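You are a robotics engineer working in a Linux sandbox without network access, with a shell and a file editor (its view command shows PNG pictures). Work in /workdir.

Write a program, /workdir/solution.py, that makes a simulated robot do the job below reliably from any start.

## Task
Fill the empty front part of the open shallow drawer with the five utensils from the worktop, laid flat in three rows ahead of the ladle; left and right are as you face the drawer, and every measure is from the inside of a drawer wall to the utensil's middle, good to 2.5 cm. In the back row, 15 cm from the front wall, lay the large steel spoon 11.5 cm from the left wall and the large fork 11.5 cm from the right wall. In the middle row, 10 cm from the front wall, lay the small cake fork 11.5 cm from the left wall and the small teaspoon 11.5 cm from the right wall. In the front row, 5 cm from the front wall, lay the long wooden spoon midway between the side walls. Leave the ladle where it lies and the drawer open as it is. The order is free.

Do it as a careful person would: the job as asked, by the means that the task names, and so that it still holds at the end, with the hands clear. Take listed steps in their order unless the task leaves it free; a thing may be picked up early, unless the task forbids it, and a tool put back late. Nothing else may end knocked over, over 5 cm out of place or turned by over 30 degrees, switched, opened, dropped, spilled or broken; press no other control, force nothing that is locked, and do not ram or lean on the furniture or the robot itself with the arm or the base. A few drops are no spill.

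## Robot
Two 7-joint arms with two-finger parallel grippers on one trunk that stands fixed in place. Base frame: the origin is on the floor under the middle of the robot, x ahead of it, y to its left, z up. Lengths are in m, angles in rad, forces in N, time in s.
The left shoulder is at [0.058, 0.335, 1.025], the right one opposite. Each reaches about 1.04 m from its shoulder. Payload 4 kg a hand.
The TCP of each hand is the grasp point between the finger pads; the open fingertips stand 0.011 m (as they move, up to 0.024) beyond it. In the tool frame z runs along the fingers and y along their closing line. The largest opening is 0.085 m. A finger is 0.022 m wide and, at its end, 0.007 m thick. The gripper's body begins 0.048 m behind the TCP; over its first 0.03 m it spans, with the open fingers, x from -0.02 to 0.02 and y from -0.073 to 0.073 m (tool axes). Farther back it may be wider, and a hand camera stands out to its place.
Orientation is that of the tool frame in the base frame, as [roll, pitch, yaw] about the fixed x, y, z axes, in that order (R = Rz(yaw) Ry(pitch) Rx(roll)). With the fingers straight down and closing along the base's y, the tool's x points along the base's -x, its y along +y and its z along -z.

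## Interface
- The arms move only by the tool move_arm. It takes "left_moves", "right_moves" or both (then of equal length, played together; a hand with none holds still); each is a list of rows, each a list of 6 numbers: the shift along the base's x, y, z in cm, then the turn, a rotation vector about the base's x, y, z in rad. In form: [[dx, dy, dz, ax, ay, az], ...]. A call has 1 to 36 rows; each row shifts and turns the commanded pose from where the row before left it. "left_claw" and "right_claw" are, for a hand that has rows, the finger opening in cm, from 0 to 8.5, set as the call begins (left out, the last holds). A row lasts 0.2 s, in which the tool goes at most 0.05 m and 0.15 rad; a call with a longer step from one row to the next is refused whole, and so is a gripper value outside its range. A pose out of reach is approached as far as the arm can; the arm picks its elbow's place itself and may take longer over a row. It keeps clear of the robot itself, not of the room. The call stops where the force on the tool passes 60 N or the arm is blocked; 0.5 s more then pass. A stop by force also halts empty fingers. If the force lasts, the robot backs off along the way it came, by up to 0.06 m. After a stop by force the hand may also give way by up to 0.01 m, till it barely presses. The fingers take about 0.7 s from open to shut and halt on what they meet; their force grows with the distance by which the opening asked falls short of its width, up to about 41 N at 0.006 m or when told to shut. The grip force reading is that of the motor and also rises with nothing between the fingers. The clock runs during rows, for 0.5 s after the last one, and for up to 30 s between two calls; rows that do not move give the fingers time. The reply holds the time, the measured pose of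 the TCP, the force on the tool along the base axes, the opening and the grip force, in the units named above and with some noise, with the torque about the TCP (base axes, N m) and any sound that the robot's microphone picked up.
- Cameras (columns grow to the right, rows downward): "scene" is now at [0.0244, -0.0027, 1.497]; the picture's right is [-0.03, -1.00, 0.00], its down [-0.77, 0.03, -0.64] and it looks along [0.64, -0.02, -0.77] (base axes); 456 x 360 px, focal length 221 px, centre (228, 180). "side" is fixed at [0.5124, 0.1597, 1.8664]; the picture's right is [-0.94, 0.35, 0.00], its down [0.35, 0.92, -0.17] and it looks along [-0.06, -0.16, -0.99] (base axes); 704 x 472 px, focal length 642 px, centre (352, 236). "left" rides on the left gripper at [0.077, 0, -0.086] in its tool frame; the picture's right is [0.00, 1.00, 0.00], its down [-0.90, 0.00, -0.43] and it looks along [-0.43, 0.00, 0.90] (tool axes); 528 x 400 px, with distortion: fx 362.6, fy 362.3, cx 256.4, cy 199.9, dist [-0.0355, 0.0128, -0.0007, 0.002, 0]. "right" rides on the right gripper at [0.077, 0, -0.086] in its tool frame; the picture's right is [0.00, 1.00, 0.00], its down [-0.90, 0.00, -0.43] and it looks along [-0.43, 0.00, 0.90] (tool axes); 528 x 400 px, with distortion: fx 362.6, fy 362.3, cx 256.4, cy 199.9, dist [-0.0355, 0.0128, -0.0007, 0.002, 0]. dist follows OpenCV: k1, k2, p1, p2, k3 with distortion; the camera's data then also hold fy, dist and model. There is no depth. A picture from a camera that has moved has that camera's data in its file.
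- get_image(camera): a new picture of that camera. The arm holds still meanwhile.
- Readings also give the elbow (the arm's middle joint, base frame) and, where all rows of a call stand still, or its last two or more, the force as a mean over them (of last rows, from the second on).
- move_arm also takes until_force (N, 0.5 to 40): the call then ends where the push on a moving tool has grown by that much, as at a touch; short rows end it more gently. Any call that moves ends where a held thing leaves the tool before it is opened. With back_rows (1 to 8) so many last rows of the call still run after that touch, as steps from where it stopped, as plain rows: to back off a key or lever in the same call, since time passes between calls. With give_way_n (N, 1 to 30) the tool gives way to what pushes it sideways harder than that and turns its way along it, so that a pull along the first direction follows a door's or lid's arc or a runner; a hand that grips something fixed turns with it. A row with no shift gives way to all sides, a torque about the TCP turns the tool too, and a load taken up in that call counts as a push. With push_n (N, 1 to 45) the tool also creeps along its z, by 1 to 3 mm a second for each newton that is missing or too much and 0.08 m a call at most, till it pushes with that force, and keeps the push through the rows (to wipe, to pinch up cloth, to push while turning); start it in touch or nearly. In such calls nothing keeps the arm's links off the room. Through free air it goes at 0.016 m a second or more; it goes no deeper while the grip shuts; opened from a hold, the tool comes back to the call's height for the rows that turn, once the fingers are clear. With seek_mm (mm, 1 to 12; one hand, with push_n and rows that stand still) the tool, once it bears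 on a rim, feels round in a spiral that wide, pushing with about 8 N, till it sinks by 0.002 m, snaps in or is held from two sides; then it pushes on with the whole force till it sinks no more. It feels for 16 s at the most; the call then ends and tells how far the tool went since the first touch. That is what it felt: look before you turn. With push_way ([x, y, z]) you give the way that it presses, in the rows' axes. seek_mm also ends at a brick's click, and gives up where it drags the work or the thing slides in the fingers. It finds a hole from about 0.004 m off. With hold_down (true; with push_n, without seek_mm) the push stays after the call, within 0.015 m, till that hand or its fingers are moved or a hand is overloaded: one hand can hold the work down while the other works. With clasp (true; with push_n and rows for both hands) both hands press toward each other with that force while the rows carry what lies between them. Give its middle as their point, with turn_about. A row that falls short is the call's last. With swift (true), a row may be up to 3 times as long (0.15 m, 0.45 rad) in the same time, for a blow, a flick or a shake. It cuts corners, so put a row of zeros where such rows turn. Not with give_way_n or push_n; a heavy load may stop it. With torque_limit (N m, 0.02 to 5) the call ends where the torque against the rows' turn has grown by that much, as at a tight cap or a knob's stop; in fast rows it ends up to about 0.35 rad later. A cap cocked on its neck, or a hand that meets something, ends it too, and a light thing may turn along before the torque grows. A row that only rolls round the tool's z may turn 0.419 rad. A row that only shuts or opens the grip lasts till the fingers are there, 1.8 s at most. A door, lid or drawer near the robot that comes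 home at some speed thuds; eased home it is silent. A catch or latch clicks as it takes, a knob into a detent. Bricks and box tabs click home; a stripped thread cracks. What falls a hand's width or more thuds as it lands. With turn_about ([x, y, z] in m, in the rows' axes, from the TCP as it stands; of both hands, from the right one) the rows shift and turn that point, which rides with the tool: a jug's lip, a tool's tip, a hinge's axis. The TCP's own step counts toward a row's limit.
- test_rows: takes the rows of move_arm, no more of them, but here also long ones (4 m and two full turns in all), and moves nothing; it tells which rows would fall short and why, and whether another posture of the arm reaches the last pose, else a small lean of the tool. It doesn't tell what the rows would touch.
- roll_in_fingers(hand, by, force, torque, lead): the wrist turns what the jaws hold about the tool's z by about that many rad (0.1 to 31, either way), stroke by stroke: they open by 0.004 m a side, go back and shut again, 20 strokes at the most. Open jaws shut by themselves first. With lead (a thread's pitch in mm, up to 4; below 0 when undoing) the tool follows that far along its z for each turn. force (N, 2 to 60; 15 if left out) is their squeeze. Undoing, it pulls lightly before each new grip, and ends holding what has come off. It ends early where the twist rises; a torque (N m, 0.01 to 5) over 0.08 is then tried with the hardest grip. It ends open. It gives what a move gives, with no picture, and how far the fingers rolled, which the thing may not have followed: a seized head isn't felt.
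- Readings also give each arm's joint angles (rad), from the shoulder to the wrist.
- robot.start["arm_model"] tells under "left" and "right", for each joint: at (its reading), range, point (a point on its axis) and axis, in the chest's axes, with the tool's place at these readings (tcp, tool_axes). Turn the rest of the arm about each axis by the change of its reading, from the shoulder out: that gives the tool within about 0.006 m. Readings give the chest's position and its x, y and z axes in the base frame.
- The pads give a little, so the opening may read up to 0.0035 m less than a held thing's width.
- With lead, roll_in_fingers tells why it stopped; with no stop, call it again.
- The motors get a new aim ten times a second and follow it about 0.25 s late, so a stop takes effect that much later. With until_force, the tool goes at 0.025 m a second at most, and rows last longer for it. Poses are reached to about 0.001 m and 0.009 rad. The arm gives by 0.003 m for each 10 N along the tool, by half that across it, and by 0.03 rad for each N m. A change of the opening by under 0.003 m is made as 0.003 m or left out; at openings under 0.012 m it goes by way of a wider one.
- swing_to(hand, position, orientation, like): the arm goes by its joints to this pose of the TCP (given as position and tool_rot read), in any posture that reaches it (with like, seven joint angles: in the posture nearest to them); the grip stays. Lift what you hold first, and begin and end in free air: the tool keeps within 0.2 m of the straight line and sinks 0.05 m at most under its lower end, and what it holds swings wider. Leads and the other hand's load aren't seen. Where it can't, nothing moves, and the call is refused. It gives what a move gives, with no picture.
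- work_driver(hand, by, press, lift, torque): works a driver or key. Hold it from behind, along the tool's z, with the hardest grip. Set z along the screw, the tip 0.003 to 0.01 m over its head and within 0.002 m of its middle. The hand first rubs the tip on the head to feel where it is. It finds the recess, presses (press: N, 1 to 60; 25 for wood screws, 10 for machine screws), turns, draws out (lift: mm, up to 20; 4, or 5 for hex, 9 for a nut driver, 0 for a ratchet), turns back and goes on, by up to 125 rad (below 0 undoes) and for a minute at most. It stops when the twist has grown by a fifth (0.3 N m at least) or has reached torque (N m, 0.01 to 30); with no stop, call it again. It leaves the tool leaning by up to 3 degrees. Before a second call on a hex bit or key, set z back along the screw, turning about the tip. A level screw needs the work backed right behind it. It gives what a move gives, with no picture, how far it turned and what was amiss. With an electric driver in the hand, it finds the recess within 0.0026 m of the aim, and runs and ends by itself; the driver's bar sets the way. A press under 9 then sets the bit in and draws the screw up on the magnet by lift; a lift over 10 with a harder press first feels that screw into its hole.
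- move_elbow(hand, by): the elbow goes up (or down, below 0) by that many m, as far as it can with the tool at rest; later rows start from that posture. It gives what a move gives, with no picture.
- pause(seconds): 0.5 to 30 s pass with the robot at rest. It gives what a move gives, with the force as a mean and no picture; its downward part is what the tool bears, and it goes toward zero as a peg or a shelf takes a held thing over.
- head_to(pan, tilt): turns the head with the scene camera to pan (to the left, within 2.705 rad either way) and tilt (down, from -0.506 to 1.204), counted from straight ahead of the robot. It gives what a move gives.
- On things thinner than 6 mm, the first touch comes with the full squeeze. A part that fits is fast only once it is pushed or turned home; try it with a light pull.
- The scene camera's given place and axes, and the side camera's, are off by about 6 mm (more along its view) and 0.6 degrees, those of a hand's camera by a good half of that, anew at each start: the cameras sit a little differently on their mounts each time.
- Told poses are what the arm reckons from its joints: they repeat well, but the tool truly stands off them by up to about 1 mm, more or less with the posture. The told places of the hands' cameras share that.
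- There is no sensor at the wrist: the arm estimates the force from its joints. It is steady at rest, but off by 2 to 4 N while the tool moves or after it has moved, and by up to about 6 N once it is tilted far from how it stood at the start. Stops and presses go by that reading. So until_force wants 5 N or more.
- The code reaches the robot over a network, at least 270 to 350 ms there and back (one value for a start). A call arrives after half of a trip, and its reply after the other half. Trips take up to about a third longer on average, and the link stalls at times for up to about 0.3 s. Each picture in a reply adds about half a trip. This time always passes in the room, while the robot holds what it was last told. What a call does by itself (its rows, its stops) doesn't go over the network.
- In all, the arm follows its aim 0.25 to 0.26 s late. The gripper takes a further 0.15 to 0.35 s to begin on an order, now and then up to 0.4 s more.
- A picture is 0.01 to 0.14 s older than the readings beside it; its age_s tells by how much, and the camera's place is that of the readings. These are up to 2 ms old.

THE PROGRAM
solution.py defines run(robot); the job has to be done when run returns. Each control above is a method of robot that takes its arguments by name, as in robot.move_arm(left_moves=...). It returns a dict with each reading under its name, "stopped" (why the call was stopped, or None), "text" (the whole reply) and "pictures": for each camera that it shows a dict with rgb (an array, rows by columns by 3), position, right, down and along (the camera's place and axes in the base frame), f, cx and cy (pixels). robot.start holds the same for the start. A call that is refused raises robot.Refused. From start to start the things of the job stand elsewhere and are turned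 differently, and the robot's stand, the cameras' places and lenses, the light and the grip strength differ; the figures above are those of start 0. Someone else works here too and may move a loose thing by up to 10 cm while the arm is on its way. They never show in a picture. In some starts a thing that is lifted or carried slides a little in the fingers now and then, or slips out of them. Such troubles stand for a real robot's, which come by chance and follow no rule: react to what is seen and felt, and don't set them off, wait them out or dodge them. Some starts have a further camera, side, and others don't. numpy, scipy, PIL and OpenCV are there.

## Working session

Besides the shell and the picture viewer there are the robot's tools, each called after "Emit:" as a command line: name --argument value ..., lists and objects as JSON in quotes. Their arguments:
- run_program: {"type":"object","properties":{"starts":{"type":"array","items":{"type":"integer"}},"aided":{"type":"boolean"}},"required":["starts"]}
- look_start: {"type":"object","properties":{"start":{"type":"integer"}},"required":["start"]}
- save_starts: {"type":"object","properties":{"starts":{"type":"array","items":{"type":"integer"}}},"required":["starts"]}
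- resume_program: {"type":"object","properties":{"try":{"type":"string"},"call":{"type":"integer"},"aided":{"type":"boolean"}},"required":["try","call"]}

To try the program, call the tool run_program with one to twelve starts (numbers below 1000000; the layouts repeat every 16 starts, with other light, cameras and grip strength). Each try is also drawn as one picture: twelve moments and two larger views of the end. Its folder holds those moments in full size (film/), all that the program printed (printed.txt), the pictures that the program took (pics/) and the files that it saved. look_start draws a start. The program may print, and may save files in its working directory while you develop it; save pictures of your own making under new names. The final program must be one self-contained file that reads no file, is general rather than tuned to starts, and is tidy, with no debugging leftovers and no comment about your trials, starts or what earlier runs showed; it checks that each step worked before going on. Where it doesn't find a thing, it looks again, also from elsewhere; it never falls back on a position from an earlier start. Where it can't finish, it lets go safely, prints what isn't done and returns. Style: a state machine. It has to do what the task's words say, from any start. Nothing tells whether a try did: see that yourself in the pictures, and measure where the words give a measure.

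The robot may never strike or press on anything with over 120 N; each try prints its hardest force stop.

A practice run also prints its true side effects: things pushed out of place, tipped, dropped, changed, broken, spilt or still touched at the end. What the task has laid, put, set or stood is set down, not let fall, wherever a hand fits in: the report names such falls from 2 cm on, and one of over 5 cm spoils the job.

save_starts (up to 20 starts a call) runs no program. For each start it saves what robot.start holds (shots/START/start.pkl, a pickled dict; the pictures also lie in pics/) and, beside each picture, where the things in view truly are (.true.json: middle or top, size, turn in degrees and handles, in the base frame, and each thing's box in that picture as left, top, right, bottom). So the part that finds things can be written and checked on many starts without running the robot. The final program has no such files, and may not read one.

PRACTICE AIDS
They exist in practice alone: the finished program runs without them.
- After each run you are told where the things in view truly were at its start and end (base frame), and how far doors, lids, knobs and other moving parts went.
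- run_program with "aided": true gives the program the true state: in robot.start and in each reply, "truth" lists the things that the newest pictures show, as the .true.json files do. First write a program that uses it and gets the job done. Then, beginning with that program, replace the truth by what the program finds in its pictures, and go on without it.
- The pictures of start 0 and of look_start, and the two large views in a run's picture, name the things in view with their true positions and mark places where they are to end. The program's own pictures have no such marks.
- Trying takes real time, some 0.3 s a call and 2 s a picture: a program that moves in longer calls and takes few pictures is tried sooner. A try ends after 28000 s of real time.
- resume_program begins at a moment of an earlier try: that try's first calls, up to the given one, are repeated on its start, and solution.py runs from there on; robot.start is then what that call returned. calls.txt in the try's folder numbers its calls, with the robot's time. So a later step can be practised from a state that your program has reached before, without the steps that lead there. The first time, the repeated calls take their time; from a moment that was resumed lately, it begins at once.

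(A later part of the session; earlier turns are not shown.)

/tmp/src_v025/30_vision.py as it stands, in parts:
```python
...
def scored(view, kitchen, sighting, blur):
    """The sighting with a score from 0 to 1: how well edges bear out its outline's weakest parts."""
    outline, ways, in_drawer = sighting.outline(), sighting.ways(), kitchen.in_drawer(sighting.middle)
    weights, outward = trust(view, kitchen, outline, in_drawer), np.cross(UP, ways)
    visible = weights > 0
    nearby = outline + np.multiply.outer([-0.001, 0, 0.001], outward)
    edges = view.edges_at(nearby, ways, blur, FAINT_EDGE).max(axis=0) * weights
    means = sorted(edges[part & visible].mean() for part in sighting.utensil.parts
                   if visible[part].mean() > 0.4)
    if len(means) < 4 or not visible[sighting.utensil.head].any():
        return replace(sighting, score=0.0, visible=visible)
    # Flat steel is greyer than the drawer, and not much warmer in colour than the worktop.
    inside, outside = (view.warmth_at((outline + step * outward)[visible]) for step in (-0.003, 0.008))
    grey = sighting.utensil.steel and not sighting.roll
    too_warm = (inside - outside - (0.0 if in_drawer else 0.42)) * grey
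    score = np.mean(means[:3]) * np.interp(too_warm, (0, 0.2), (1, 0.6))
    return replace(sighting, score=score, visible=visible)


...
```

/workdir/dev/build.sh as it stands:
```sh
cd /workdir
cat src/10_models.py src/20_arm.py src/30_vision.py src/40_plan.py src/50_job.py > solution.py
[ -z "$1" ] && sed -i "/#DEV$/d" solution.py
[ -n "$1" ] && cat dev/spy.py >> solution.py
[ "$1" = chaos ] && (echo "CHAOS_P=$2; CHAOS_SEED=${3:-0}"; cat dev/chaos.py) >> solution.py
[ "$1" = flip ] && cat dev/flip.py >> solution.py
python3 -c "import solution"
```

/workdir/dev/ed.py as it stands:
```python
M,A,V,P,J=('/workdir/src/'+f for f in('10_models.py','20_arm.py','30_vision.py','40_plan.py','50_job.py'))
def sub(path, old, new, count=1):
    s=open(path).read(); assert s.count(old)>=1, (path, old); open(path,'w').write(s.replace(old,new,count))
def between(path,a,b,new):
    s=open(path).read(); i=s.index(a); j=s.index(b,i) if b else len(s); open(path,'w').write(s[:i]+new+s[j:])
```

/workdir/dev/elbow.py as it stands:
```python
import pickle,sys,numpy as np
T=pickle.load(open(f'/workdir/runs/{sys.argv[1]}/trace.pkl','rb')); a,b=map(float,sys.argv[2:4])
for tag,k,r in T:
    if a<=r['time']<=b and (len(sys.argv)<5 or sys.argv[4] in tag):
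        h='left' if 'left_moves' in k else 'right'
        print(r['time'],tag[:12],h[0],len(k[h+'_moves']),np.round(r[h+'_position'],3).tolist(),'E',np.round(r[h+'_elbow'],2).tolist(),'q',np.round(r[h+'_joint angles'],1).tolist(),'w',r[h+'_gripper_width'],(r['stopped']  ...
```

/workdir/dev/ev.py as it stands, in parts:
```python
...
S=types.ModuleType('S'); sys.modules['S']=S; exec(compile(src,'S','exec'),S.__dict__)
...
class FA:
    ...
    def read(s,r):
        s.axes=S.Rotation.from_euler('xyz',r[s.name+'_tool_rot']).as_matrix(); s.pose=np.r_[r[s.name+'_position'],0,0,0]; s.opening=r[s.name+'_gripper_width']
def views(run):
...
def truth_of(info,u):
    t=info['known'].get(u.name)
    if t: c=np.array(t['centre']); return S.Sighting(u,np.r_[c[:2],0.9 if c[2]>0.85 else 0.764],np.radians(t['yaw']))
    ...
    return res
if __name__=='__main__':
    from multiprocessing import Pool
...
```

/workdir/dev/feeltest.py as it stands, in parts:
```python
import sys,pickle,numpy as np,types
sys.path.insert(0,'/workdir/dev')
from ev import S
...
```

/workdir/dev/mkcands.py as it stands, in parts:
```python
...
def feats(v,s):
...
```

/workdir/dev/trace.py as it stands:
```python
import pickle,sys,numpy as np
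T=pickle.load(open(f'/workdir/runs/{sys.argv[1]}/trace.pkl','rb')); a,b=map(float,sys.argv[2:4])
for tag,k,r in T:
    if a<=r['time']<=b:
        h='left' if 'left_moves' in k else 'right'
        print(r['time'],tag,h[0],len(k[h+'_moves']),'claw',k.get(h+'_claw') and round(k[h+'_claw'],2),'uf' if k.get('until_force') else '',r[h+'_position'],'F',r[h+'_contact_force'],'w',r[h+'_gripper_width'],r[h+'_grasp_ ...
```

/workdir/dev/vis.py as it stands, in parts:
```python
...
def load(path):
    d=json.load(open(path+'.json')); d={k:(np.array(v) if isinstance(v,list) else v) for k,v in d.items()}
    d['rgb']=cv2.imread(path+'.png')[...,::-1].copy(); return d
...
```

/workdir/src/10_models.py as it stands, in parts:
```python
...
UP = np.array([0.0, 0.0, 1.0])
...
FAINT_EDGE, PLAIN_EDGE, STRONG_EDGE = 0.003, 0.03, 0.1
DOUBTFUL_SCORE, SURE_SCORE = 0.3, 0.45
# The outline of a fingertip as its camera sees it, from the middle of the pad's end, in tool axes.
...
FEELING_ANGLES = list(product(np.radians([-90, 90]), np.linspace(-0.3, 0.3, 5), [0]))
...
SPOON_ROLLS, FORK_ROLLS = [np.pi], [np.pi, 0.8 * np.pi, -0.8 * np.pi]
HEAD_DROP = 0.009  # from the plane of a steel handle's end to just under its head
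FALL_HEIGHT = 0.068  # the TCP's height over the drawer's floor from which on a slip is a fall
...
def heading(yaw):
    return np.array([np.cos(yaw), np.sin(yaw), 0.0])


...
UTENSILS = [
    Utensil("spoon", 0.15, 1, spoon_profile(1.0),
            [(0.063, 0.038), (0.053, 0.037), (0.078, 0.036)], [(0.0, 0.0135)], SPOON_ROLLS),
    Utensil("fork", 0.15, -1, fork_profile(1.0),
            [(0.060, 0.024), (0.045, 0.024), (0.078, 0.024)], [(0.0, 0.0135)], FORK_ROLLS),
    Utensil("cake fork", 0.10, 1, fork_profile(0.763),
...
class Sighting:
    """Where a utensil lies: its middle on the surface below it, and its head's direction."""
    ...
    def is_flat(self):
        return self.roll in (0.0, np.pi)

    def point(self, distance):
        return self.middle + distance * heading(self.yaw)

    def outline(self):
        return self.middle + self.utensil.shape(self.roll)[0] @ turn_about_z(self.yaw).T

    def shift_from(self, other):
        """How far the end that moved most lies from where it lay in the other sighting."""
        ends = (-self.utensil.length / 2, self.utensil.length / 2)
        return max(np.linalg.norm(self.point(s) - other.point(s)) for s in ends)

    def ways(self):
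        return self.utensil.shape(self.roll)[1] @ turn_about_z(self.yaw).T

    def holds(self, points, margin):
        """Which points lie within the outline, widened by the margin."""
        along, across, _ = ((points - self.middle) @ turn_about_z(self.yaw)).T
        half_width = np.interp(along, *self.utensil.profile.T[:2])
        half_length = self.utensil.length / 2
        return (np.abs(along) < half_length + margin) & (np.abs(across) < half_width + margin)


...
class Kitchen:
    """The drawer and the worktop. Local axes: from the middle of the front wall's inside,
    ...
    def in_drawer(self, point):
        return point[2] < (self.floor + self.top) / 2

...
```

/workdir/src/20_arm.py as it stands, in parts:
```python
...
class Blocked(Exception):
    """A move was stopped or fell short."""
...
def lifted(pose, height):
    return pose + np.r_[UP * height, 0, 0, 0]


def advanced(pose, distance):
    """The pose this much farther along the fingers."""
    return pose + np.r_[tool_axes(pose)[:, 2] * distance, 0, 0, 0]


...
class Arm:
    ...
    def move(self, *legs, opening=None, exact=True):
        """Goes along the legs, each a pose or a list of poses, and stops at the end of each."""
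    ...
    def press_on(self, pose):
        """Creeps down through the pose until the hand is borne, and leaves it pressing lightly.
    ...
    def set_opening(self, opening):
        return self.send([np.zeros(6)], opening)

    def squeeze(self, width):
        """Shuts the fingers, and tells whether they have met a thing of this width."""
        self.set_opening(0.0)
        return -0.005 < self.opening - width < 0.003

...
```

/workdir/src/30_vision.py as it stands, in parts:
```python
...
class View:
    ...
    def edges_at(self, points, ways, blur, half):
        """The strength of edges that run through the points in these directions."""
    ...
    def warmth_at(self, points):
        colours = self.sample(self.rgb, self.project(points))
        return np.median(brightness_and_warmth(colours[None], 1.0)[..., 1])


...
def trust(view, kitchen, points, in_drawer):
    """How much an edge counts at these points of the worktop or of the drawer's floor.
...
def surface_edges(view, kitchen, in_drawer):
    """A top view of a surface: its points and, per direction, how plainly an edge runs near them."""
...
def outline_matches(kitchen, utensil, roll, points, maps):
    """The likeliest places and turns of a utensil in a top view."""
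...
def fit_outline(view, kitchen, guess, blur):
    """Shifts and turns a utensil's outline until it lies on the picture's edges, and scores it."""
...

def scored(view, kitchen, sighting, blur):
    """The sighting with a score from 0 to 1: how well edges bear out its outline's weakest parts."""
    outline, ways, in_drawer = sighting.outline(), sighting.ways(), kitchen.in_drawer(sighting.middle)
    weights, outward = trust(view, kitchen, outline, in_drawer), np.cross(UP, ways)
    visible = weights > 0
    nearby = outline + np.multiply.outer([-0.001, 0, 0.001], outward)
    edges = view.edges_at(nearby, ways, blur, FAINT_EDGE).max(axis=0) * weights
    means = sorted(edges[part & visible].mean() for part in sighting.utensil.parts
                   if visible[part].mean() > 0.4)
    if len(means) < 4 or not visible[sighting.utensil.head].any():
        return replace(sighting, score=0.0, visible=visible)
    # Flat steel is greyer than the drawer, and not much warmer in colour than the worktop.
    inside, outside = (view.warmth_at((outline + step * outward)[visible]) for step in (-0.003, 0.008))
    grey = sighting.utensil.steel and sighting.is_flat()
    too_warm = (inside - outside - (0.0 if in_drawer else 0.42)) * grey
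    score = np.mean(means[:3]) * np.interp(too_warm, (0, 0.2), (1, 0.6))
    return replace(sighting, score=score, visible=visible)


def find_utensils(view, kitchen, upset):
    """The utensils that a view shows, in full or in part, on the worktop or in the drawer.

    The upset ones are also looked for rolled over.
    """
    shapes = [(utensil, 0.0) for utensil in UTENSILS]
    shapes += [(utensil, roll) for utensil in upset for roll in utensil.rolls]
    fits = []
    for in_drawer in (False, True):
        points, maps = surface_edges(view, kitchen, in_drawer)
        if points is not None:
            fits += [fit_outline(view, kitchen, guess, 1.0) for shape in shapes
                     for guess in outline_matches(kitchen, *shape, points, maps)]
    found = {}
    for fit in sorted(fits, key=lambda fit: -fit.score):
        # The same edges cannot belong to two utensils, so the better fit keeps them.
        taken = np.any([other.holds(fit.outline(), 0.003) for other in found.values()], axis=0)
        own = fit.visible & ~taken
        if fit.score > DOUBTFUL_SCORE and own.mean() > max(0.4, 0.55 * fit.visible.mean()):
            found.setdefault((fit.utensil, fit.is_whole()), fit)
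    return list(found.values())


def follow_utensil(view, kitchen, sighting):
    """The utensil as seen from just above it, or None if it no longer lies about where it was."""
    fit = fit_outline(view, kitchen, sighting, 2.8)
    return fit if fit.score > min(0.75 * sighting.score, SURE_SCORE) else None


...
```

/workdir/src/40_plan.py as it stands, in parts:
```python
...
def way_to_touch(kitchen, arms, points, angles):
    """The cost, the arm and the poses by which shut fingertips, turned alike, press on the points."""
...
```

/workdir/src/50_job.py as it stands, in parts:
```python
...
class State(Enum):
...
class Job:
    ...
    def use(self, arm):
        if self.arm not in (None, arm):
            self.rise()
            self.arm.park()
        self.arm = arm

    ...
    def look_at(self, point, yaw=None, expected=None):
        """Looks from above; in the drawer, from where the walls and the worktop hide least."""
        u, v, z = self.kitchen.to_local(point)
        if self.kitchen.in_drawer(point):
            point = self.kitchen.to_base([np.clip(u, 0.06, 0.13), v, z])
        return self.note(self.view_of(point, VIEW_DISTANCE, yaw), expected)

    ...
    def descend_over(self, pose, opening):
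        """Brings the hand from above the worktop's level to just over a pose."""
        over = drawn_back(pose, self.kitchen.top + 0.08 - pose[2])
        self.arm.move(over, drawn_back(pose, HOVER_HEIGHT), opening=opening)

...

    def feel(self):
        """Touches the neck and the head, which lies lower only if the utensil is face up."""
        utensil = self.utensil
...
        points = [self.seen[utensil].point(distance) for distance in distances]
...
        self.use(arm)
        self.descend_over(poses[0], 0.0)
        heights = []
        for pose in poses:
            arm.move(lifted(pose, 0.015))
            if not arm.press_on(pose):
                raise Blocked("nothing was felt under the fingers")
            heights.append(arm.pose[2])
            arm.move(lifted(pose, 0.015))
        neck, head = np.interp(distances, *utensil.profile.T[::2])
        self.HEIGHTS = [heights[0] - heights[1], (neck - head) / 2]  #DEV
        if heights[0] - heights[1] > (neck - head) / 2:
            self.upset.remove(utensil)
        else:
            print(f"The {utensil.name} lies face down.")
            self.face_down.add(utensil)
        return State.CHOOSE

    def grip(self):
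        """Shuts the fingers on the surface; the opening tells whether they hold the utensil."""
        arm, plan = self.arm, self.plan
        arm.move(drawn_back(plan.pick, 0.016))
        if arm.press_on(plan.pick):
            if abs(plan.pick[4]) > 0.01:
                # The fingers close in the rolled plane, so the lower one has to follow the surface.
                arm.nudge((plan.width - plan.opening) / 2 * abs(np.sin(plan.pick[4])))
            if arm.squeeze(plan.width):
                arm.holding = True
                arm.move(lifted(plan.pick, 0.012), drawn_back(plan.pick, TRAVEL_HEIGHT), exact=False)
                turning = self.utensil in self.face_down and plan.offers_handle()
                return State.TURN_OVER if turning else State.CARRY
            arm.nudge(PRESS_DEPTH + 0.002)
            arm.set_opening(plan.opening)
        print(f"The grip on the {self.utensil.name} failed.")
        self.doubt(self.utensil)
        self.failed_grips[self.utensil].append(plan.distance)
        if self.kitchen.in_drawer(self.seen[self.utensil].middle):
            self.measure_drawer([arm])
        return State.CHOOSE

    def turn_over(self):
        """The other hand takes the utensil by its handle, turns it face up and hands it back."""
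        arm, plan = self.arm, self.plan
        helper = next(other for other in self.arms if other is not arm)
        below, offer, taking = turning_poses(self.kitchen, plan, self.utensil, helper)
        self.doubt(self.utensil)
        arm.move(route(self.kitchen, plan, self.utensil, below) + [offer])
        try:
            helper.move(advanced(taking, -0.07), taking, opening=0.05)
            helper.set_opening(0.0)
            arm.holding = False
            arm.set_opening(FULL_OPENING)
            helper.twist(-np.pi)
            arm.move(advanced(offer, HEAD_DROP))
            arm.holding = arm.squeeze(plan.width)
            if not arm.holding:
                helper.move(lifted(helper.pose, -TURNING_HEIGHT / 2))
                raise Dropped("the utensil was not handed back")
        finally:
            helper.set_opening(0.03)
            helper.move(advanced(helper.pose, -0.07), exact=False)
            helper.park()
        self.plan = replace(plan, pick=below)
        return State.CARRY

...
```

```bash
cd /workdir && grep -n "feel:spoon" runs/028_start211/notes.txt; awk 'NR>=26 && NR<=44' runs/028_start211/notes.txt | cut -c1-170; echo; grep -n "fork" runs/028_start208/notes.txt | sed -n 12,44p | cut -c1-170; grep -n "turn_over:teas" runs/028_start208/notes.txt
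```

```text
25: 173.7 feel:spoon h=[-0.7  1.4] t177
43: 320.9 feel:spoon h=[-0.2  1.4] t0
61: 466.4 feel:spoon h=[-0.4  1.4] t177
74: 573.3 feel:spoon h=[2.7 1.4] t0
      pic 16: spoo(148,112,-90) 0.78 e3 t177
 185.3 approach:spoon
      creep -8.0 total 0.0
      pic 17: spoo(142,94,-90) 0.89 e3 t177
 214.8 slide:spoon
      pic 18: spoo(143,97,-91) 0.83 e2 t177; ~wood(8,102,-89) 0.46 e469
      near 19: ~spoo(144,97,-91) 0.90 e2 t177
 229.7 approach:spoon
 237.9 grip:spoon right s=0.063 open=0.056 w=0.0381 pick=[89.  0.  0.] place=[90. -8.  0.] cost=1.0 dz=29
 273.4 turn_over:spoon w=0.0375
      held [0.    0.052 0.034] tilt 47 yaw -90.0
 279.4 carry:spoon w=0.0375
 287.3 set_down:spoon
      pic 21: spoo(149,111,-91) 0.90 e1 down; ~wood(10,111,-90) 0.45 e468
 291.4 check:spoon
      pic 22: spoo(149,109,-91) 0.90 e1 down
 301.7 approach:spoon
 320.9 feel:spoon h=[-0.2  1.4] t0
      pic 23: spoo(166,60,-92) 0.91 e1

51:      pic 23: fork(152,-140,94) 0.47 e214 t177 side
52: 372.7 approach:fork
54:      pic 24: ~spoo(152,111,-95) 0.91 e2; fork(135,-86,-90) 0.65 e2 t177 down
55: 398.5 slide:fork
56:      pic 25: fork(135,-90,95) 0.35 e192 t177 side
57: 402.3 approach:fork
58:      pic 26: ~spoo(152,110,-95) 0.92 e2; fork(135,-88,-91) 0.46 e2 t177 down
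59: 405.5 search:fork
61: 408.7 approach:fork
62:      pic 28: fork(135,-89,-91) 0.42 e3 t177
63:      pic 29: ~spoo(152,110,-95) 0.92 e2; fork(135,-87,-90) 0.51 e1 t177
64: 415.1 search:fork
65:      pic 30: fork(135,-90,85) 0.41 e192 t177 side
66: 418.6 approach:fork
67:      pic 31: fork(135,-85,-90) 0.34 e4 t177
68:      pic 32: spoo(152,110,-95) 0.93 e2; fork(136,-115,91) 0.54 e217 t177 down
69: 425.1 search:fork
70:      pic 33: fork(135,-121,90) 0.37 e223 t177
71:      near 34: ~fork(136,-114,90) 0.51 e216 t177
72: 433.4 approach:fork
74:      pic 35: ~spoo(152,110,-95) 0.91 e2; fork(134,-88,-89) 0.66 e2 t177 down; ~cake(298,-134,94) 0.32 e146
75: 446.9 grip:fork right s=0.06 open=0.042 w=0.0851 pick=[90.  0.  0.] place=[90. -8.  0.] cost=-0.3 dz=291
76:      pic 36: fork(134,-85,-89) 0.40 e4 t177
77:      near 37: ~fork(134,-86,-90) 0.63 e3 t177
78: 455.1 approach:fork
79: 462.9 grip:fork right s=0.045 open=0.042 w=0.0236 pick=[90.  0.  0.] place=[90. -8.  0.] cost=0.2 dz=30
80: 464.2 carry:fork w=0.0236
81: 472.1 set_down:fork
82:      pic 38: fork(153,-139,93) 0.43 e213 t177 side
83: 476.2 check:fork
84:      pic 39: fork(151,-145,91) 0.49 e219 t177 down
85: 479.1 approach:fork
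87:      pic 40: ~spoo(152,110,-95) 0.90 e2; fork(135,-86,-91) 0.75 e2 t177 down; ~cake(296,-134,93) 0.31 e146
155: 885.3 turn_over:teaspoon w=0.0256
```

```bash
cd /workdir && cat > dev/cachefits.py <<'EOF'
import sys,glob,pickle,os,numpy as np
sys.path.insert(0,'/workdir/dev')
from ev import *
from multiprocessing import Pool
def work(run):
    f=f'/workdir/dev/fits/{run}.pkl'
    if os.path.exists(f): return
    V=views(run); K0=next(o[4]['kitchen'] for o in V if o[4]['kitchen']); out={}
    V=[o for o in V if o[2]!='scene' and o[3].opening>0.08 and not o[1].startswith('turn')]
    if len(V)>45: V=[V[i] for i in np.unique(np.linspace(0,len(V)-1,45).astype(int))]
    for i,tag,cam,v,info in V:
        K=S.Kitchen(**(info['kitchen'] or K0))
        up=[u for u in S.UTENSILS[:4] if info['known'].get(u.name,{}).get('tilt',0)>30 or (i%3==0 and u.name in tag)]
        shapes=[(u,0.0) for u in S.UTENSILS]+[(u,r) for u in up for r in u.rolls]; fits=[]
        for d in(False,True):
            p,m=S.surface_edges(v,K,d)
            if p is not None: fits+=[S.fit_outline(v,K,g,1.0) for sh in shapes for g in S.outline_matches(K,*sh,p,m)]
        out[i]=[(S.UTENSILS.index(s.utensil),s.middle,s.yaw,s.roll,s.score) for s in fits]; v.edge_maps.clear()
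    pickle.dump(out,open(f,'wb'))
if __name__=='__main__':
    os.makedirs('/workdir/dev/fits',exist_ok=True)
    with Pool(2) as P: P.map(work,sys.argv[1:],1)
EOF
python3 - <<'EOF'
import glob,pickle
for d in sorted(glob.glob('/workdir/runs/0[12]*/log.pkl')):
    L=pickle.load(open(d,'rb'))
    if L[-1][3].get('truth') is not None and 'kitchen' in L[-1][3]:
        side=sum(any(100<t.get('tilt',0)<160 and t['centre'][2]<0.915 for t in o[3]['truth']) for o in L)
        print(d.split('/')[-2][:3]+'_'+d.split('/')[-2][9:],len(L),*(['side',side] if side else []),end='; ')
EOF
python3 dev/trace.py 028_start211 300 322; python3 dev/elbow.py 028_start208 860 886 turn
```

```text
010_1 56; 010_10 47; 010_11 62; 010_4 47; 011_11 58; 013_16 71; 013_18 33; 013_19 36; 013_21 219 side 117; 013_22 33; 013_23 38; 013_24 32; 013_28 32; 013_29 34; 013_30 32; 301.7 approach:spoon l 13 claw 8.5  [0.3787, 0.1407, 0.9978] F [0.7, 1.5, 1.4] w 0.0851 0.1 
309.7 feel:spoon l 28 claw 0.0  [0.3962, 0.0896, 0.8246] F [0.2, 0.9, 0.9] w 0.0 28.3 
310.8 feel:spoon l 1 claw None  [0.3971, 0.0891, 0.8103] F [-0.5, -0.1, 1.9] w 0.0 29.1 
313.2 feel:spoon l 8 claw None uf [0.3966, 0.0887, 0.7878] F [-0.3, -0.3, 2.3] w 0.0 27.5 stopped in row 8 (left hand): the force on the tool changed 
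314.2 feel:spoon l 1 claw None  [0.3968, 0.0887, 0.7878] F [-1.2, 0.6, 8.1] w 0.0 27.8 
315.3 feel:spoon l 1 claw None  [0.3975, 0.0892, 0.807] F [-0.2, -0.3, 0.0] w 0.0 28.6 
316.5 feel:spoon l 2 claw None  [0.395, 0.0511, 0.8102] F [-0.6, 1.6, 1.0] w 0.0 28.4 
318.9 feel:spoon l 8 claw None uf [0.3964, 0.0512, 0.788] F [0.5, -1.4, 3.0] w 0.0 28.0 stopped in row 8 (left hand): the force on the tool changed 
319.9 feel:spoon l 1 claw None  [0.3965, 0.0514, 0.788] F [-0.7, 0.2, 8.4] w 0.0 28.0 
320.9 feel:spoon l 1 claw None  [0.396, 0.0508, 0.8069] F [0.3, -0.5, 0.2] w 0.0 28.3 
869.1 turn_over:te r 14 [0.579, -0.042, 0.985] E [0.31, -0.27, 1.36] q [0.3, 0.6, 0.2, 1.5, -1.0, 1.2, 2.0] w 0.0256 
876.0 turn_over:te l 30 [0.583, 0.052, 1.042] E [0.32, 0.43, 1.34] q [-0.3, 0.7, -0.9, 1.3, -0.2, 1.0, 2.9] w 0.0524 
877.6 turn_over:te l 1 [0.583, 0.054, 1.042] E [0.32, 0.43, 1.34] q [-0.3, 0.7, -0.9, 1.3, -0.2, 1.0, 2.9] w 0.0324 
879.1 turn_over:te l 3 [0.578, 0.093, 1.09] E [0.3, 0.46, 1.35] q [-0.5, 0.7, -1.0, 1.3, -0.2, 1.2, 2.9] w 0.0304 
885.3 turn_over:te l 27 [0.3, 0.5, 1.119] E [0.05, 0.31, 1.45] q [-1.2, -0.0, -0.6, 1.7, -0.0, 1.5, 2.2] w 0.0848 Traceback (most recent call last):
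  File "<stdin>", line 4, in <module>
IndexError: list index out of range
```

```bash
cd /workdir && python3 - <<'EOF'
import sys; sys.path.insert(0,'dev')
from ed import *
sub(J,'''            helper.move(advanced(taking, -0.07), taking, opening=0.05)
            helper.set_opening(0.0)
''','''            helper.move(advanced(taking, -0.07), taking, opening=0.075)
            if not helper.squeeze(HANDLE_THICKNESS):
                raise Blocked("the other hand missed the handle")
''')
sub(M,'HEAD_DROP = 0.009  #','HANDLE_THICKNESS = 0.007\nHEAD_DROP = 0.009  #')
between(J,'    def feel(','    def grip(','''    def feel(self):
        """Touches the neck and the head, which lies lower only if the utensil is face up."""
        utensil, sighting = self.utensil, self.seen[self.utensil]
        distances = np.array([0.11, 0.31]) * utensil.length
        points = [sighting.point(distance) for distance in distances]
        _, arm, poses = way_to_touch(self.kitchen, self.arms, points, FEELING_ANGLES)
        self.use(arm)
        self.descend_over(poses[0], 0.0)
        heights = []
        for pose in poses:
            arm.move(lifted(pose, 0.015))
            if not arm.press_on(pose):
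                raise Blocked("nothing was felt under the fingers")
            heights.append(arm.pose[2])
            arm.move(lifted(pose, 0.015))
        self.look_at(sighting.middle)
        neck, head = np.interp(distances, *utensil.profile.T[::2])
        self.HEIGHTS = [heights[0] - heights[1], (neck - head) / 2]  #DEV
        if self.seen[utensil].shift_from(sighting) > 0.012:
            print(f"The {utensil.name} has moved.")
        elif heights[0] - heights[1] > (neck - head) / 2:
            self.upset.remove(utensil)
        else:
            print(f"The {utensil.name} lies face down.")
            self.face_down.add(utensil)
        return State.CHOOSE

''')
import glob,pickle
for d in sorted(glob.glob('/workdir/runs/0[12]*/log.pkl')):
    L=pickle.load(open(d,'rb'))
    if L and L[-1][3].get('truth') is not None and 'kitchen' in L[-1][3] and int(d.split('/')[-2][:3])>13:
        side=sum(any(100<t.get('tilt',0)<160 and t['centre'][2]<0.915 for t in o[3]['truth'] or []) for o in L)
        print(d.split('/')[-2][:3]+'_'+d.split('/')[-2][9:],len(L),*(['side',side] if side else []),end='; ')
EOF
```

```text
015_16 61; 015_21 31; 016_16 8; 017_16 20; 018_16 41; 020_10 29; 020_16 62; 020_2 45; 020_6 240; 020_9 56; 021_1 104 side 87; 021_11 130 side 103; 021_18 34; 021_4 111; 021_6 39; 024_201 156 side 48; 024_204 40; 024_206 47 side 17; 024_209 34; 024_215 36; 024_319 27; 025_208 139; 026_202 159; 026_203 58; 026_208 128; 027_203 102; 028_202 74; 028_205 49; 028_208 83; 028_211 84; 
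```

```bash
cd /workdir && R=$(cd runs; ls -d 028_* 026_* 027_* 024_* 021_* 020_start2 020_start9 020_start10 013_start21 013_start18 013_start22 013_start24 013_start29) && (time python3 dev/cachefits.py $R) > /tmp/cache.log 2>&1; ls dev/fits | wc -l; tail -5 /tmp/cache.log
```

```text
Still running in the background as job /tmp/bash_jobs.1000/de231c3cc2ba (pid 7827).
```

```bash
cd /workdir; ls dev/fits | wc -l; cat /tmp/cache.log; cat /tmp/bash_jobs.1000/de231c3cc2ba/rc 2>/dev/null; pgrep -fc cachefits
```

```text
27

real	15m8.921s
user	29m18.064s
sys	0m17.930s
0
0
```

```bash
cd /workdir && cat > dev/feats.py <<'EOF'
import sys,glob,pickle,os,numpy as np
sys.path.insert(0,'/workdir/dev')
from ev import *
from multiprocessing import Pool
from dataclasses import replace
def work(f):
    run=os.path.basename(f)[:-4]; F=pickle.load(open(f,'rb')); V=views(run); K0=next(o[4]['kitchen'] for o in V if o[4]['kitchen']); out=[]
    for i,fits in F.items():
        _,tag,cam,v,info=V[i]; K=S.Kitchen(**(info['kitchen'] or K0)); C=[]; T={}
        for k,u in enumerate(S.UTENSILS):
            t=truth_of(info,u)
            if t and any(x['name']==u.name for x in info['truth']):
                t=replace(t,middle=np.r_[t.middle[:2],K.floor if K.in_drawer(t.middle) else K.top])
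                T[k]=(t.middle,t.yaw,info['known'][u.name]['tilt'],(S.trust(v,K,t.outline(),K.in_drawer(t.middle))>0).mean())
        for k,m,yaw,roll,sc in fits:
            if sc<0.08: continue
            u=S.UTENSILS[k]; s=S.Sighting(u,m,yaw,roll=roll); o,w=s.outline(),s.ways(); d=K.in_drawer(m); ow=np.cross(S.UP,w); W=S.trust(v,K,o,d)
            near=o+np.multiply.outer([-0.003,-0.002,-0.001,0,0.001],ow)
            e=v.edges_at(near,w,1.0,S.FAINT_EDGE); p=v.edges_at(near,w,1.0,S.PLAIN_EDGE)
            a,b=(v.warmth_at((o+st*ow)[W>0]) for st in(-0.003,0.008))
            warm=np.interp((a-b-(0 if d else 0.42))*(u.steel and s.is_flat()),(0,.2),(1,.6))
            t=truth_of(info,u); err=s.shift_from(t) if t else 9
            C.append(dict(k=k,m=m,yaw=yaw,roll=roll,sc=sc,e=e.astype('f2'),p=p.astype('f2'),W=W.astype('f2'),warm=warm,err=err,d=d))
        out.append((run,i,T,C)); v.edge_maps.clear()
    return out
if __name__=='__main__':
    with Pool(2) as P: R=sum(P.map(work,sorted(glob.glob('/workdir/dev/fits/*.pkl')),1),[])
    pickle.dump(R,open('/workdir/dev/feats.pkl','wb')); print(len(R))
EOF
time python3 dev/feats.py
cat > dev/variants.py <<'EOF'
import sys,pickle,numpy as np,collections
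sys.path.insert(0,'/workdir/dev')
from ev import S
R=pickle.load(open('/workdir/dev/feats.pkl','rb')); U=S.UTENSILS
for run,i,T,C in R:
    for c in C:
        c['s']=S.Sighting(U[c['k']],c['m'],c['yaw'],roll=c['roll']); c['o']=c['s'].outline()
        for n in'epW': c[n]=c[n].astype('f4')
def means(c,e):
    vis=c['W']>0; return [(e*c['W'])[p&vis].mean() if vis[p].mean()>0.4 else np.nan for p in U[c['k']].parts]
def weakest(m,n=3):
    m=np.sort(np.array(m)); return np.mean(m[:n])
def evaluate(name,f,low=0.3,sure=0.45,show=False):
    st=collections.defaultdict(list); bad=[]; side=[0,0]
    for run,i,T,C in R:
        found={}
        for sc,c in sorted(((f(c),c) for c in C),key=lambda x:-x[0]):
            if not sc>low: break
            vis=c['W']>0; taken=np.any([o['s'].holds(c['o'],0.003) for _,o in found.values()],axis=0); own=vis&~taken
            if own.mean()>max(0.4,0.55*vis.mean()): found.setdefault((c['k'],vis.mean()>0.85),(sc,c))
        for (k,whole),(sc,c) in found.items():
            if whole and c['err']>0.015: bad.append((round(float(sc),2),run,i,U[k].name,round(c['err']*1000),round(c['roll'],1)))
            elif whole and k in T and (T[k][2]<30 or T[k][2]>165) and not c['s'].is_flat(): side[0]+=1
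            elif whole and k in T and 30<T[k][2]<165 and c['s'].is_flat(): side[1]+=1
        for k,(m,yaw,tilt,vis) in T.items():
            if vis>0.93:
                g=found.get((k,True)); st[(U[k].name[:4],'up' if tilt<30 else 'dn' if tilt>165 else 'sd')].append(g[0] if g and g[1]['err']<=0.015 else 0)
    print(f'{name}: bad',len(bad),'sure',sum(b[0]>sure for b in bad),'flat as side/side as flat',side)
    print('   ','  '.join(f'{a}-{b} {len(x)}:{np.mean(np.array(x)>0)*100:.0f}/{np.mean(np.array(x)>sure)*100:.0f}' for (a,b),x in sorted(st.items())))
    if show: print(sorted(bad)[::-1][:show])
base=lambda c: weakest(means(c,c['e'][2:].max(0)))*c['warm']*(c['sc']>0)
def tines(c,rows=0):
    u=U[c['k']]; e=c['e'][2:].max(0)
    if 'fork' in u.name: e=np.where(u.outline[:,0]>0.3*u.length,c['e'][rows:].max(0),e)
    return e
if __name__=='__main__':
    evaluate('base',base,show=6)
    evaluate('inner edge',lambda c:weakest(means(c,tines(c)))*c['warm'],show=6)
    evaluate('4 weakest',lambda c:weakest(means(c,c['e'][2:].max(0)),4)*c['warm'],.36,.52)
    def mix(c,w,t=False):
        e=tines(c) if t else c['e'][2:].max(0); p=np.nanmean(means(c,c['p'][2:].max(0))); return ((1-w)*weakest(means(c,e))+w*p)*c['warm']
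    evaluate('mix .3',lambda c:mix(c,.3)); evaluate('mix .5',lambda c:mix(c,.5)); evaluate('mix .3 inner',lambda c:mix(c,.3,True),show=6)
EOF
time python3 dev/variants.py
```

```text
940
base: bad 101 sure 17 flat as side/side as flat [4, 5]
    cake-dn 55:78/71  cake-sd 35:37/11  cake-up 190:96/87  fork-dn 128:61/48  fork-up 268:99/93  spoo-dn 89:100/100  spoo-up 216:100/99  teas-dn 51:96/88  teas-up 271:99/86  wood-up 152:99/99
[(0.57, '020_start2', 26, 'cake fork', 57, 0.0), (0.52, '028_start208', 44, 'fork', 224, 0.0), (0.5, '028_start211', 38, 'fork', 213, 0.0), (0.5, '028_start202', 57, 'fork', 222, 3.1), (0.5, '026_start208', 52, 'fork', 222, 3.1), (0.49, '028_start208', 43, 'fork', 219, 0.0)]
inner edge: bad 115 sure 23 flat as side/side as flat [6, 5]
    cake-dn 55:82/71  cake-sd 35:37/17  cake-up 190:97/92  fork-dn 128:63/52  fork-up 268:99/98  spoo-dn 89:100/100  spoo-up 216:100/99  teas-dn 51:96/88  teas-up 271:99/86  wood-up 152:99/99
[(0.53, '028_start208', 44, 'fork', 224, 0.0), (0.53, '028_start202', 57, 'fork', 222, 3.1), (0.53, '026_start208', 74, 'fork', 224, 3.1), (0.52, '028_start211', 38, 'fork', 213, 0.0), (0.52, '028_start208', 39, 'fork', 219, 3.1), (0.52, '021_start11', 74, 'fork', 215, 0.0)]
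4 weakest: bad 48 sure 3 flat as side/side as flat [4, 5]
    cake-dn 55:78/75  cake-sd 35:34/11  cake-up 190:96/87  fork-dn 128:92/72  fork-up 268:99/94  spoo-dn 89:100/100  spoo-up 216:100/98  teas-dn 51:98/82  teas-up 271:99/81  wood-up 152:100/98
mix .3: bad 112 sure 7 flat as side/side as flat [4, 4]
    cake-dn 55:82/76  cake-sd 35:37/17  cake-up 190:96/88  fork-dn 128:93/88  fork-up 268:99/94  spoo-dn 89:100/100  spoo-up 216:100/99  teas-dn 51:98/88  teas-up 271:100/87  wood-up 152:99/99
mix .5: bad 147 sure 2 flat as side/side as flat [5, 5]
    cake-dn 55:85/78  cake-sd 35:40/20  cake-up 190:97/89  fork-dn 128:99/99  fork-up 268:99/95  spoo-dn 89:100/99  spoo-up 216:100/98  teas-dn 51:100/88  teas-up 271:100/89  wood-up 152:100/99
mix .3 inner: bad 117 sure 7 flat as side/side as flat [6, 5]
    cake-dn 55:85/75  cake-sd 35:37/23  cake-up 190:97/93  fork-dn 128:93/91  fork-up 268:100/99  spoo-dn 89:100/100  spoo-up 216:100/99  teas-dn 51:98/88  teas-up 271:100/87  wood-up 152:100/99
[(0.51, '028_start211', 38, 'fork', 213, 0.0), (0.5, '028_start202', 57, 'fork', 222, 3.1), (0.49, '026_start203', 47, 'fork', 214, 0.0), (0.48, '028_start208', 22, 'fork', 219, 0.0), (0.48, '026_start203', 19, 'fork', 209, 0.0), (0.47, '026_start208', 117, 'fork', 226, 3.1)]
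real	0m43.428s
user	1m22.503s
sys	0m1.583s

real	0m40.126s
user	0m39.633s
sys	0m0.415s
```

```bash
cd /workdir && cat > dev/v2.py <<'EOF'
from variants import *
for run,i,T,C in R:
    for c in C:
        m=means(c,c['e'][2:].max(0)); ok=c['sc']>0
        c['w3']=weakest(m)*ok; c['w4']=weakest(m,4)*ok; mp=means(c,c['p'][2:].max(0)); c['pm']=np.nanmean(mp)*ok
        c['pa']=(c['p'][2:].max(0)*c['W'])[c['W']>0].mean(); c['p5']=weakest(mp,4)
for w,lo,su in((.5,.35,.45),(.5,.38,.45),(.6,.36,.45),(.7,.36,.45)): evaluate(f'mix {w} {lo}',lambda c:((1-w)*c['w3']+w*c['pm'])*c['warm'],lo,su,show=3)
for lo,su in((.33,.45),(.36,.45)): evaluate(f'geo {lo}',lambda c:np.sqrt(c['w3']*c['pm'])*c['warm'],lo,su,show=3)
evaluate(f'all .5',lambda c:(.5*c['w3']+.5*c['pa'])*c['warm'],.38,.48,show=3)
evaluate(f'w4 .5',lambda c:(.5*c['w4']+.5*c['pm'])*c['warm'],.39,.48,show=3)
EOF
cd dev && python3 v2.py
```

```text
mix 0.5 0.35: bad 58 sure 2 flat as side/side as flat [5, 5]
    cake-dn 55:80/78  cake-sd 35:37/20  cake-up 190:96/89  fork-dn 128:99/99  fork-up 268:99/95  spoo-dn 89:100/99  spoo-up 216:100/98  teas-dn 51:96/88  teas-up 271:100/89  wood-up 152:99/99
[(0.55, '020_start2', 26, 'cake fork', 57, 0.0), (0.49, '026_start202', 73, 'fork', 226, 2.5), (0.45, '024_start206', 19, 'cake fork', 366, -2.5)]
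mix 0.5 0.38: bad 26 sure 2 flat as side/side as flat [5, 5]
    cake-dn 55:78/78  cake-sd 35:31/20  cake-up 190:95/89  fork-dn 128:99/99  fork-up 268:99/95  spoo-dn 89:100/99  spoo-up 216:100/98  teas-dn 51:94/88  teas-up 271:98/89  wood-up 152:99/99
[(0.55, '020_start2', 26, 'cake fork', 57, 0.0), (0.49, '026_start202', 73, 'fork', 226, 2.5), (0.45, '024_start206', 19, 'cake fork', 366, -2.5)]
mix 0.6 0.36: bad 65 sure 4 flat as side/side as flat [5, 5]
    cake-dn 55:80/78  cake-sd 35:37/20  cake-up 190:96/87  fork-dn 128:99/99  fork-up 268:99/96  spoo-dn 89:100/99  spoo-up 216:100/97  teas-dn 51:96/86  teas-up 271:99/89  wood-up 152:100/99
[(0.55, '020_start2', 26, 'cake fork', 57, 0.0), (0.5, '026_start202', 73, 'fork', 226, 2.5), (0.46, '024_start206', 19, 'cake fork', 366, -2.5)]
mix 0.7 0.36: bad 82 sure 7 flat as side/side as flat [5, 5]
    cake-dn 55:82/78  cake-sd 35:37/20  cake-up 190:96/87  fork-dn 128:99/99  fork-up 268:99/96  spoo-dn 89:100/99  spoo-up 216:100/96  teas-dn 51:96/86  teas-up 271:99/89  wood-up 152:100/99
[(0.59, '021_start1', 39, 'cake fork', 134, 0.0), (0.55, '020_start2', 26, 'cake fork', 57, 0.0), (0.52, '026_start202', 73, 'fork', 226, 2.5)]
geo 0.33: bad 77 sure 3 flat as side/side as flat [5, 4]
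    cake-dn 55:82/78  cake-sd 35:37/17  cake-up 190:96/88  fork-dn 128:98/98  fork-up 268:99/95  spoo-dn 89:100/99  spoo-up 216:100/98  teas-dn 51:96/88  teas-up 271:100/89  wood-up 152:100/99
[(0.55, '020_start2', 26, 'cake fork', 57, 0.0), (0.5, '028_start211', 38, 'fork', 213, 0.0), (0.49, '026_start202', 73, 'fork', 226, 2.5)]
geo 0.36: bad 38 sure 3 flat as side/side as flat [5, 4]
    cake-dn 55:78/78  cake-sd 35:34/17  cake-up 190:95/88  fork-dn 128:98/98  fork-up 268:99/95  spoo-dn 89:100/99  spoo-up 216:100/98  teas-dn 51:96/88  teas-up 271:99/89  wood-up 152:99/99
[(0.55, '020_start2', 26, 'cake fork', 57, 0.0), (0.5, '028_start211', 38, 'fork', 213, 0.0), (0.49, '026_start202', 73, 'fork', 226, 2.5)]
all .5: bad 29 sure 3 flat as side/side as flat [5, 5]
    cake-dn 55:80/78  cake-sd 35:34/17  cake-up 190:96/86  fork-dn 128:98/98  fork-up 268:99/94  spoo-dn 89:100/99  spoo-up 216:100/96  teas-dn 51:96/84  teas-up 271:99/85  wood-up 152:99/98
[(0.57, '021_start1', 39, 'cake fork', 134, 0.0), (0.57, '020_start2', 26, 'cake fork', 57, 0.0), (0.5, '026_start202', 73, 'spoon', 217, 0.0)]
w4 .5: bad 49 sure 5 flat as side/side as flat [4, 5]
    cake-dn 55:80/78  cake-sd 35:34/20  cake-up 190:95/87  fork-dn 128:98/98  fork-up 268:99/96  spoo-dn 89:100/99  spoo-up 216:100/96  teas-dn 51:94/86  teas-up 271:99/86  wood-up 152:100/99
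[(0.59, '020_start2', 26, 'cake fork', 57, 0.0), (0.54, '028_start202', 55, 'spoon', 224, 0.0), (0.52, '026_start202', 73, 'fork', 226, 2.5)]
```

```bash
cd /workdir && python3 - <<'EOF'
import sys; sys.path.insert(0,'dev')
from ed import *
between(V,'def scored(','def find_utensils','''def scored(view, kitchen, sighting, blur):
    """The sighting with a score from 0 to 1: half for edges, however faint, along the weakest
    parts of its outline, and half for plain edges along all of them."""
    outline, ways, in_drawer = sighting.outline(), sighting.ways(), kitchen.in_drawer(sighting.middle)
    weights, outward = trust(view, kitchen, outline, in_drawer), np.cross(UP, ways)
    visible = weights > 0
    parts = [part & visible for part in sighting.utensil.parts if visible[part].mean() > 0.4]
    if len(parts) < 4 or not visible[sighting.utensil.head].any():
        return replace(sighting, score=0.0, visible=visible)

    def part_means(half):
        nearby = outline + np.multiply.outer([-0.001, 0, 0.001], outward)
        edges = view.edges_at(nearby, ways, blur, half).max(axis=0) * weights
        return sorted(edges[part].mean() for part in parts)

    score = (np.mean(part_means(FAINT_EDGE)[:3]) + np.mean(part_means(PLAIN_EDGE))) / 2
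    # Flat steel is greyer than the drawer, and not much warmer in colour than the worktop.
    inside, outside = (view.warmth_at((outline + step * outward)[visible]) for step in (-0.003, 0.008))
    grey = sighting.utensil.steel and sighting.is_flat()
    too_warm = (inside - outside - (0.0 if in_drawer else 0.42)) * grey
    return replace(sighting, score=score * np.interp(too_warm, (0, 0.2), (1, 0.6)), visible=visible)


''')
sub(M,'DOUBTFUL_SCORE, SURE_SCORE = 0.3, 0.45','DOUBTFUL_SCORE, SURE_SCORE = 0.35, 0.45')
EOF
cat > dev/neartest.py <<'EOF'
import sys,glob,os,pickle,numpy as np,types
sys.path.insert(0,'/workdir/dev')
from ev import *
from multiprocessing import Pool
from dataclasses import replace
ns=dict(S.__dict__); t=open('/tmp/src_v025/30_vision.py').read(); exec(t[t.index('def scored('):t.index('def find_utensils')].replace('not sighting.roll','sighting.is_flat()'),ns); old=ns['scored']
def work(f):
    run=os.path.basename(f)[:-4]; V=views(run); out=[]; rng=np.random.default_rng(0)
    for i,tag,cam,v,info in V:
        if cam=='scene' or v.opening>0.08 or not tag.startswith('approach'): continue
        K=S.Kitchen(**info['kitchen']); u=next(u for u in S.UTENSILS if u.name==tag.split(':')[1]); t=truth_of(info,u); tilt=info['known'][u.name]['tilt']
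        if 30<tilt<165: continue
        t=replace(t,middle=np.r_[t.middle[:2],K.floor if K.in_drawer(t.middle) else K.top],roll=np.pi*(tilt>90))
        far=S.fit_outline(V[i-1][3],K,t,1.0); fo=old(V[i-1][3],K,far,1.0).score; g=S.fit_outline(v,K,far,2.8)
        if g.shift_from(t)>0.01: continue
        row=[(fo,far.score),(old(v,K,g,2.8).score,g.score)]
        for k in range(10):
            a=rng.uniform(0,2*np.pi) if k>3 else t.yaw+np.pi*(k%2)+rng.normal()*0.1; d=rng.uniform(0.02,0.1) if k>3 else rng.uniform(.02,.05)
            b=S.fit_outline(v,K,replace(far,middle=far.middle+d*S.heading(a)),2.8); row.append((old(v,K,b,2.8).score,b.score))
        out.append((u.name,tilt>90,np.array(row))); v.edge_maps.clear()
    return out
if __name__=='__main__':
    with Pool(2) as P: R=sum(P.map(work,sorted(glob.glob('/workdir/dev/fits/*.pkl')),1),[])
    pickle.dump(R,open('/workdir/dev/near.pkl','wb'))
    X=np.array([r[2] for r in R]); print(len(X))
    for j,lab in enumerate(('old','new')):
        for f,cap in((.75,.45),(.8,.45),(.8,.5),(.85,.5),(.75,.55),(.7,.6)):
            thr=np.minimum(f*X[:,0,j],cap); print(lab,f,cap,'true ok %.3f'%np.mean(X[:,1,j]>thr),'lengthwise accepted %.3f'%np.mean(X[:,2:6,j]>thr[:,None]),'random accepted %.3f'%np.mean(X[:,6:,j]>thr[:,None]))
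EOF
time python3 dev/neartest.py
```

```text
282
old 0.75 0.45 true ok 0.993 lengthwise accepted 0.105 random accepted 0.022
old 0.8 0.45 true ok 0.993 lengthwise accepted 0.099 random accepted 0.020
old 0.8 0.5 true ok 0.986 lengthwise accepted 0.067 random accepted 0.017
old 0.85 0.5 true ok 0.975 lengthwise accepted 0.058 random accepted 0.017
old 0.75 0.55 true ok 0.989 lengthwise accepted 0.064 random accepted 0.017
old 0.7 0.6 true ok 0.993 lengthwise accepted 0.084 random accepted 0.019
new 0.75 0.45 true ok 0.993 lengthwise accepted 0.135 random accepted 0.032
new 0.8 0.45 true ok 0.993 lengthwise accepted 0.119 random accepted 0.029
new 0.8 0.5 true ok 0.989 lengthwise accepted 0.078 random accepted 0.024
new 0.85 0.5 true ok 0.982 lengthwise accepted 0.067 random accepted 0.018
new 0.75 0.55 true ok 0.993 lengthwise accepted 0.084 random accepted 0.026
new 0.7 0.6 true ok 0.993 lengthwise accepted 0.115 random accepted 0.031
real	0m52.948s
user	1m40.210s
sys	0m3.988s
```

```bash
cd /workdir && python3 - <<'EOF'
import sys; sys.path.insert(0,'dev')
from ed import *
sub(V,'min(0.75 * sighting.score, SURE_SCORE)','min(0.75 * sighting.score, CLEAR_SCORE)')
sub(M,'DOUBTFUL_SCORE, SURE_SCORE = 0.35, 0.45','DOUBTFUL_SCORE, SURE_SCORE, CLEAR_SCORE = 0.35, 0.45, 0.55')
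EOF
sh dev/build.sh flip; cat dev/chaos.py
```

```text
# ======== practice only: lets go on the way, to rehearse the recovery
CHAOS_RNG=None; CHAOS_DONE=set()
_carry=Job.carry
def carry(self):
    global CHAOS_RNG
    if CHAOS_RNG is None: CHAOS_RNG=np.random.default_rng(int(abs(np.sum(self.robot.start['pictures']['scene']['rgb'],dtype=np.int64)))%2**31+CHAOS_SEED)
    arm,plan,K=self.arm,self.plan,self.kitchen
    if self.utensil in CHAOS_DONE or not K.in_drawer(plan.goal) or K.in_drawer(self.seen[self.utensil].middle) or CHAOS_RNG.random()>CHAOS_P: return _carry(self)
    CHAOS_DONE.add(self.utensil); SPY.tag='chaos:'+self.utensil.name
    arm.move(lifted(plan.pick, 0.012), drawn_back(plan.pick, TRAVEL_HEIGHT), exact=False)
    path=[arm.pose]+eased(np.vstack([arm.pose,route(K,plan,self.seen[self.utensil])]))
    ks=[i for i,p in enumerate(path) if K.to_local(p[:3])[0]<K.edge+0.02 and p[2]>K.floor+0.075]
    k=max(1,int(CHAOS_RNG.choice(ks))-3)
    arm.send(arm.rows_through(path[:k+1])); arm.holding=False
    arm.send(arm.rows_through(path[k:k+5]),arm.opening+0.012)
    NOTES.append(f'   chaos {SPY.t} {self.utensil.name} {K.to_local(path[k+3][:3]).round(3)}')
    arm.pose[2]+=0.0; self.fallen.add(self.utensil)
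    return State.RECOVER
Job.carry=carry
```

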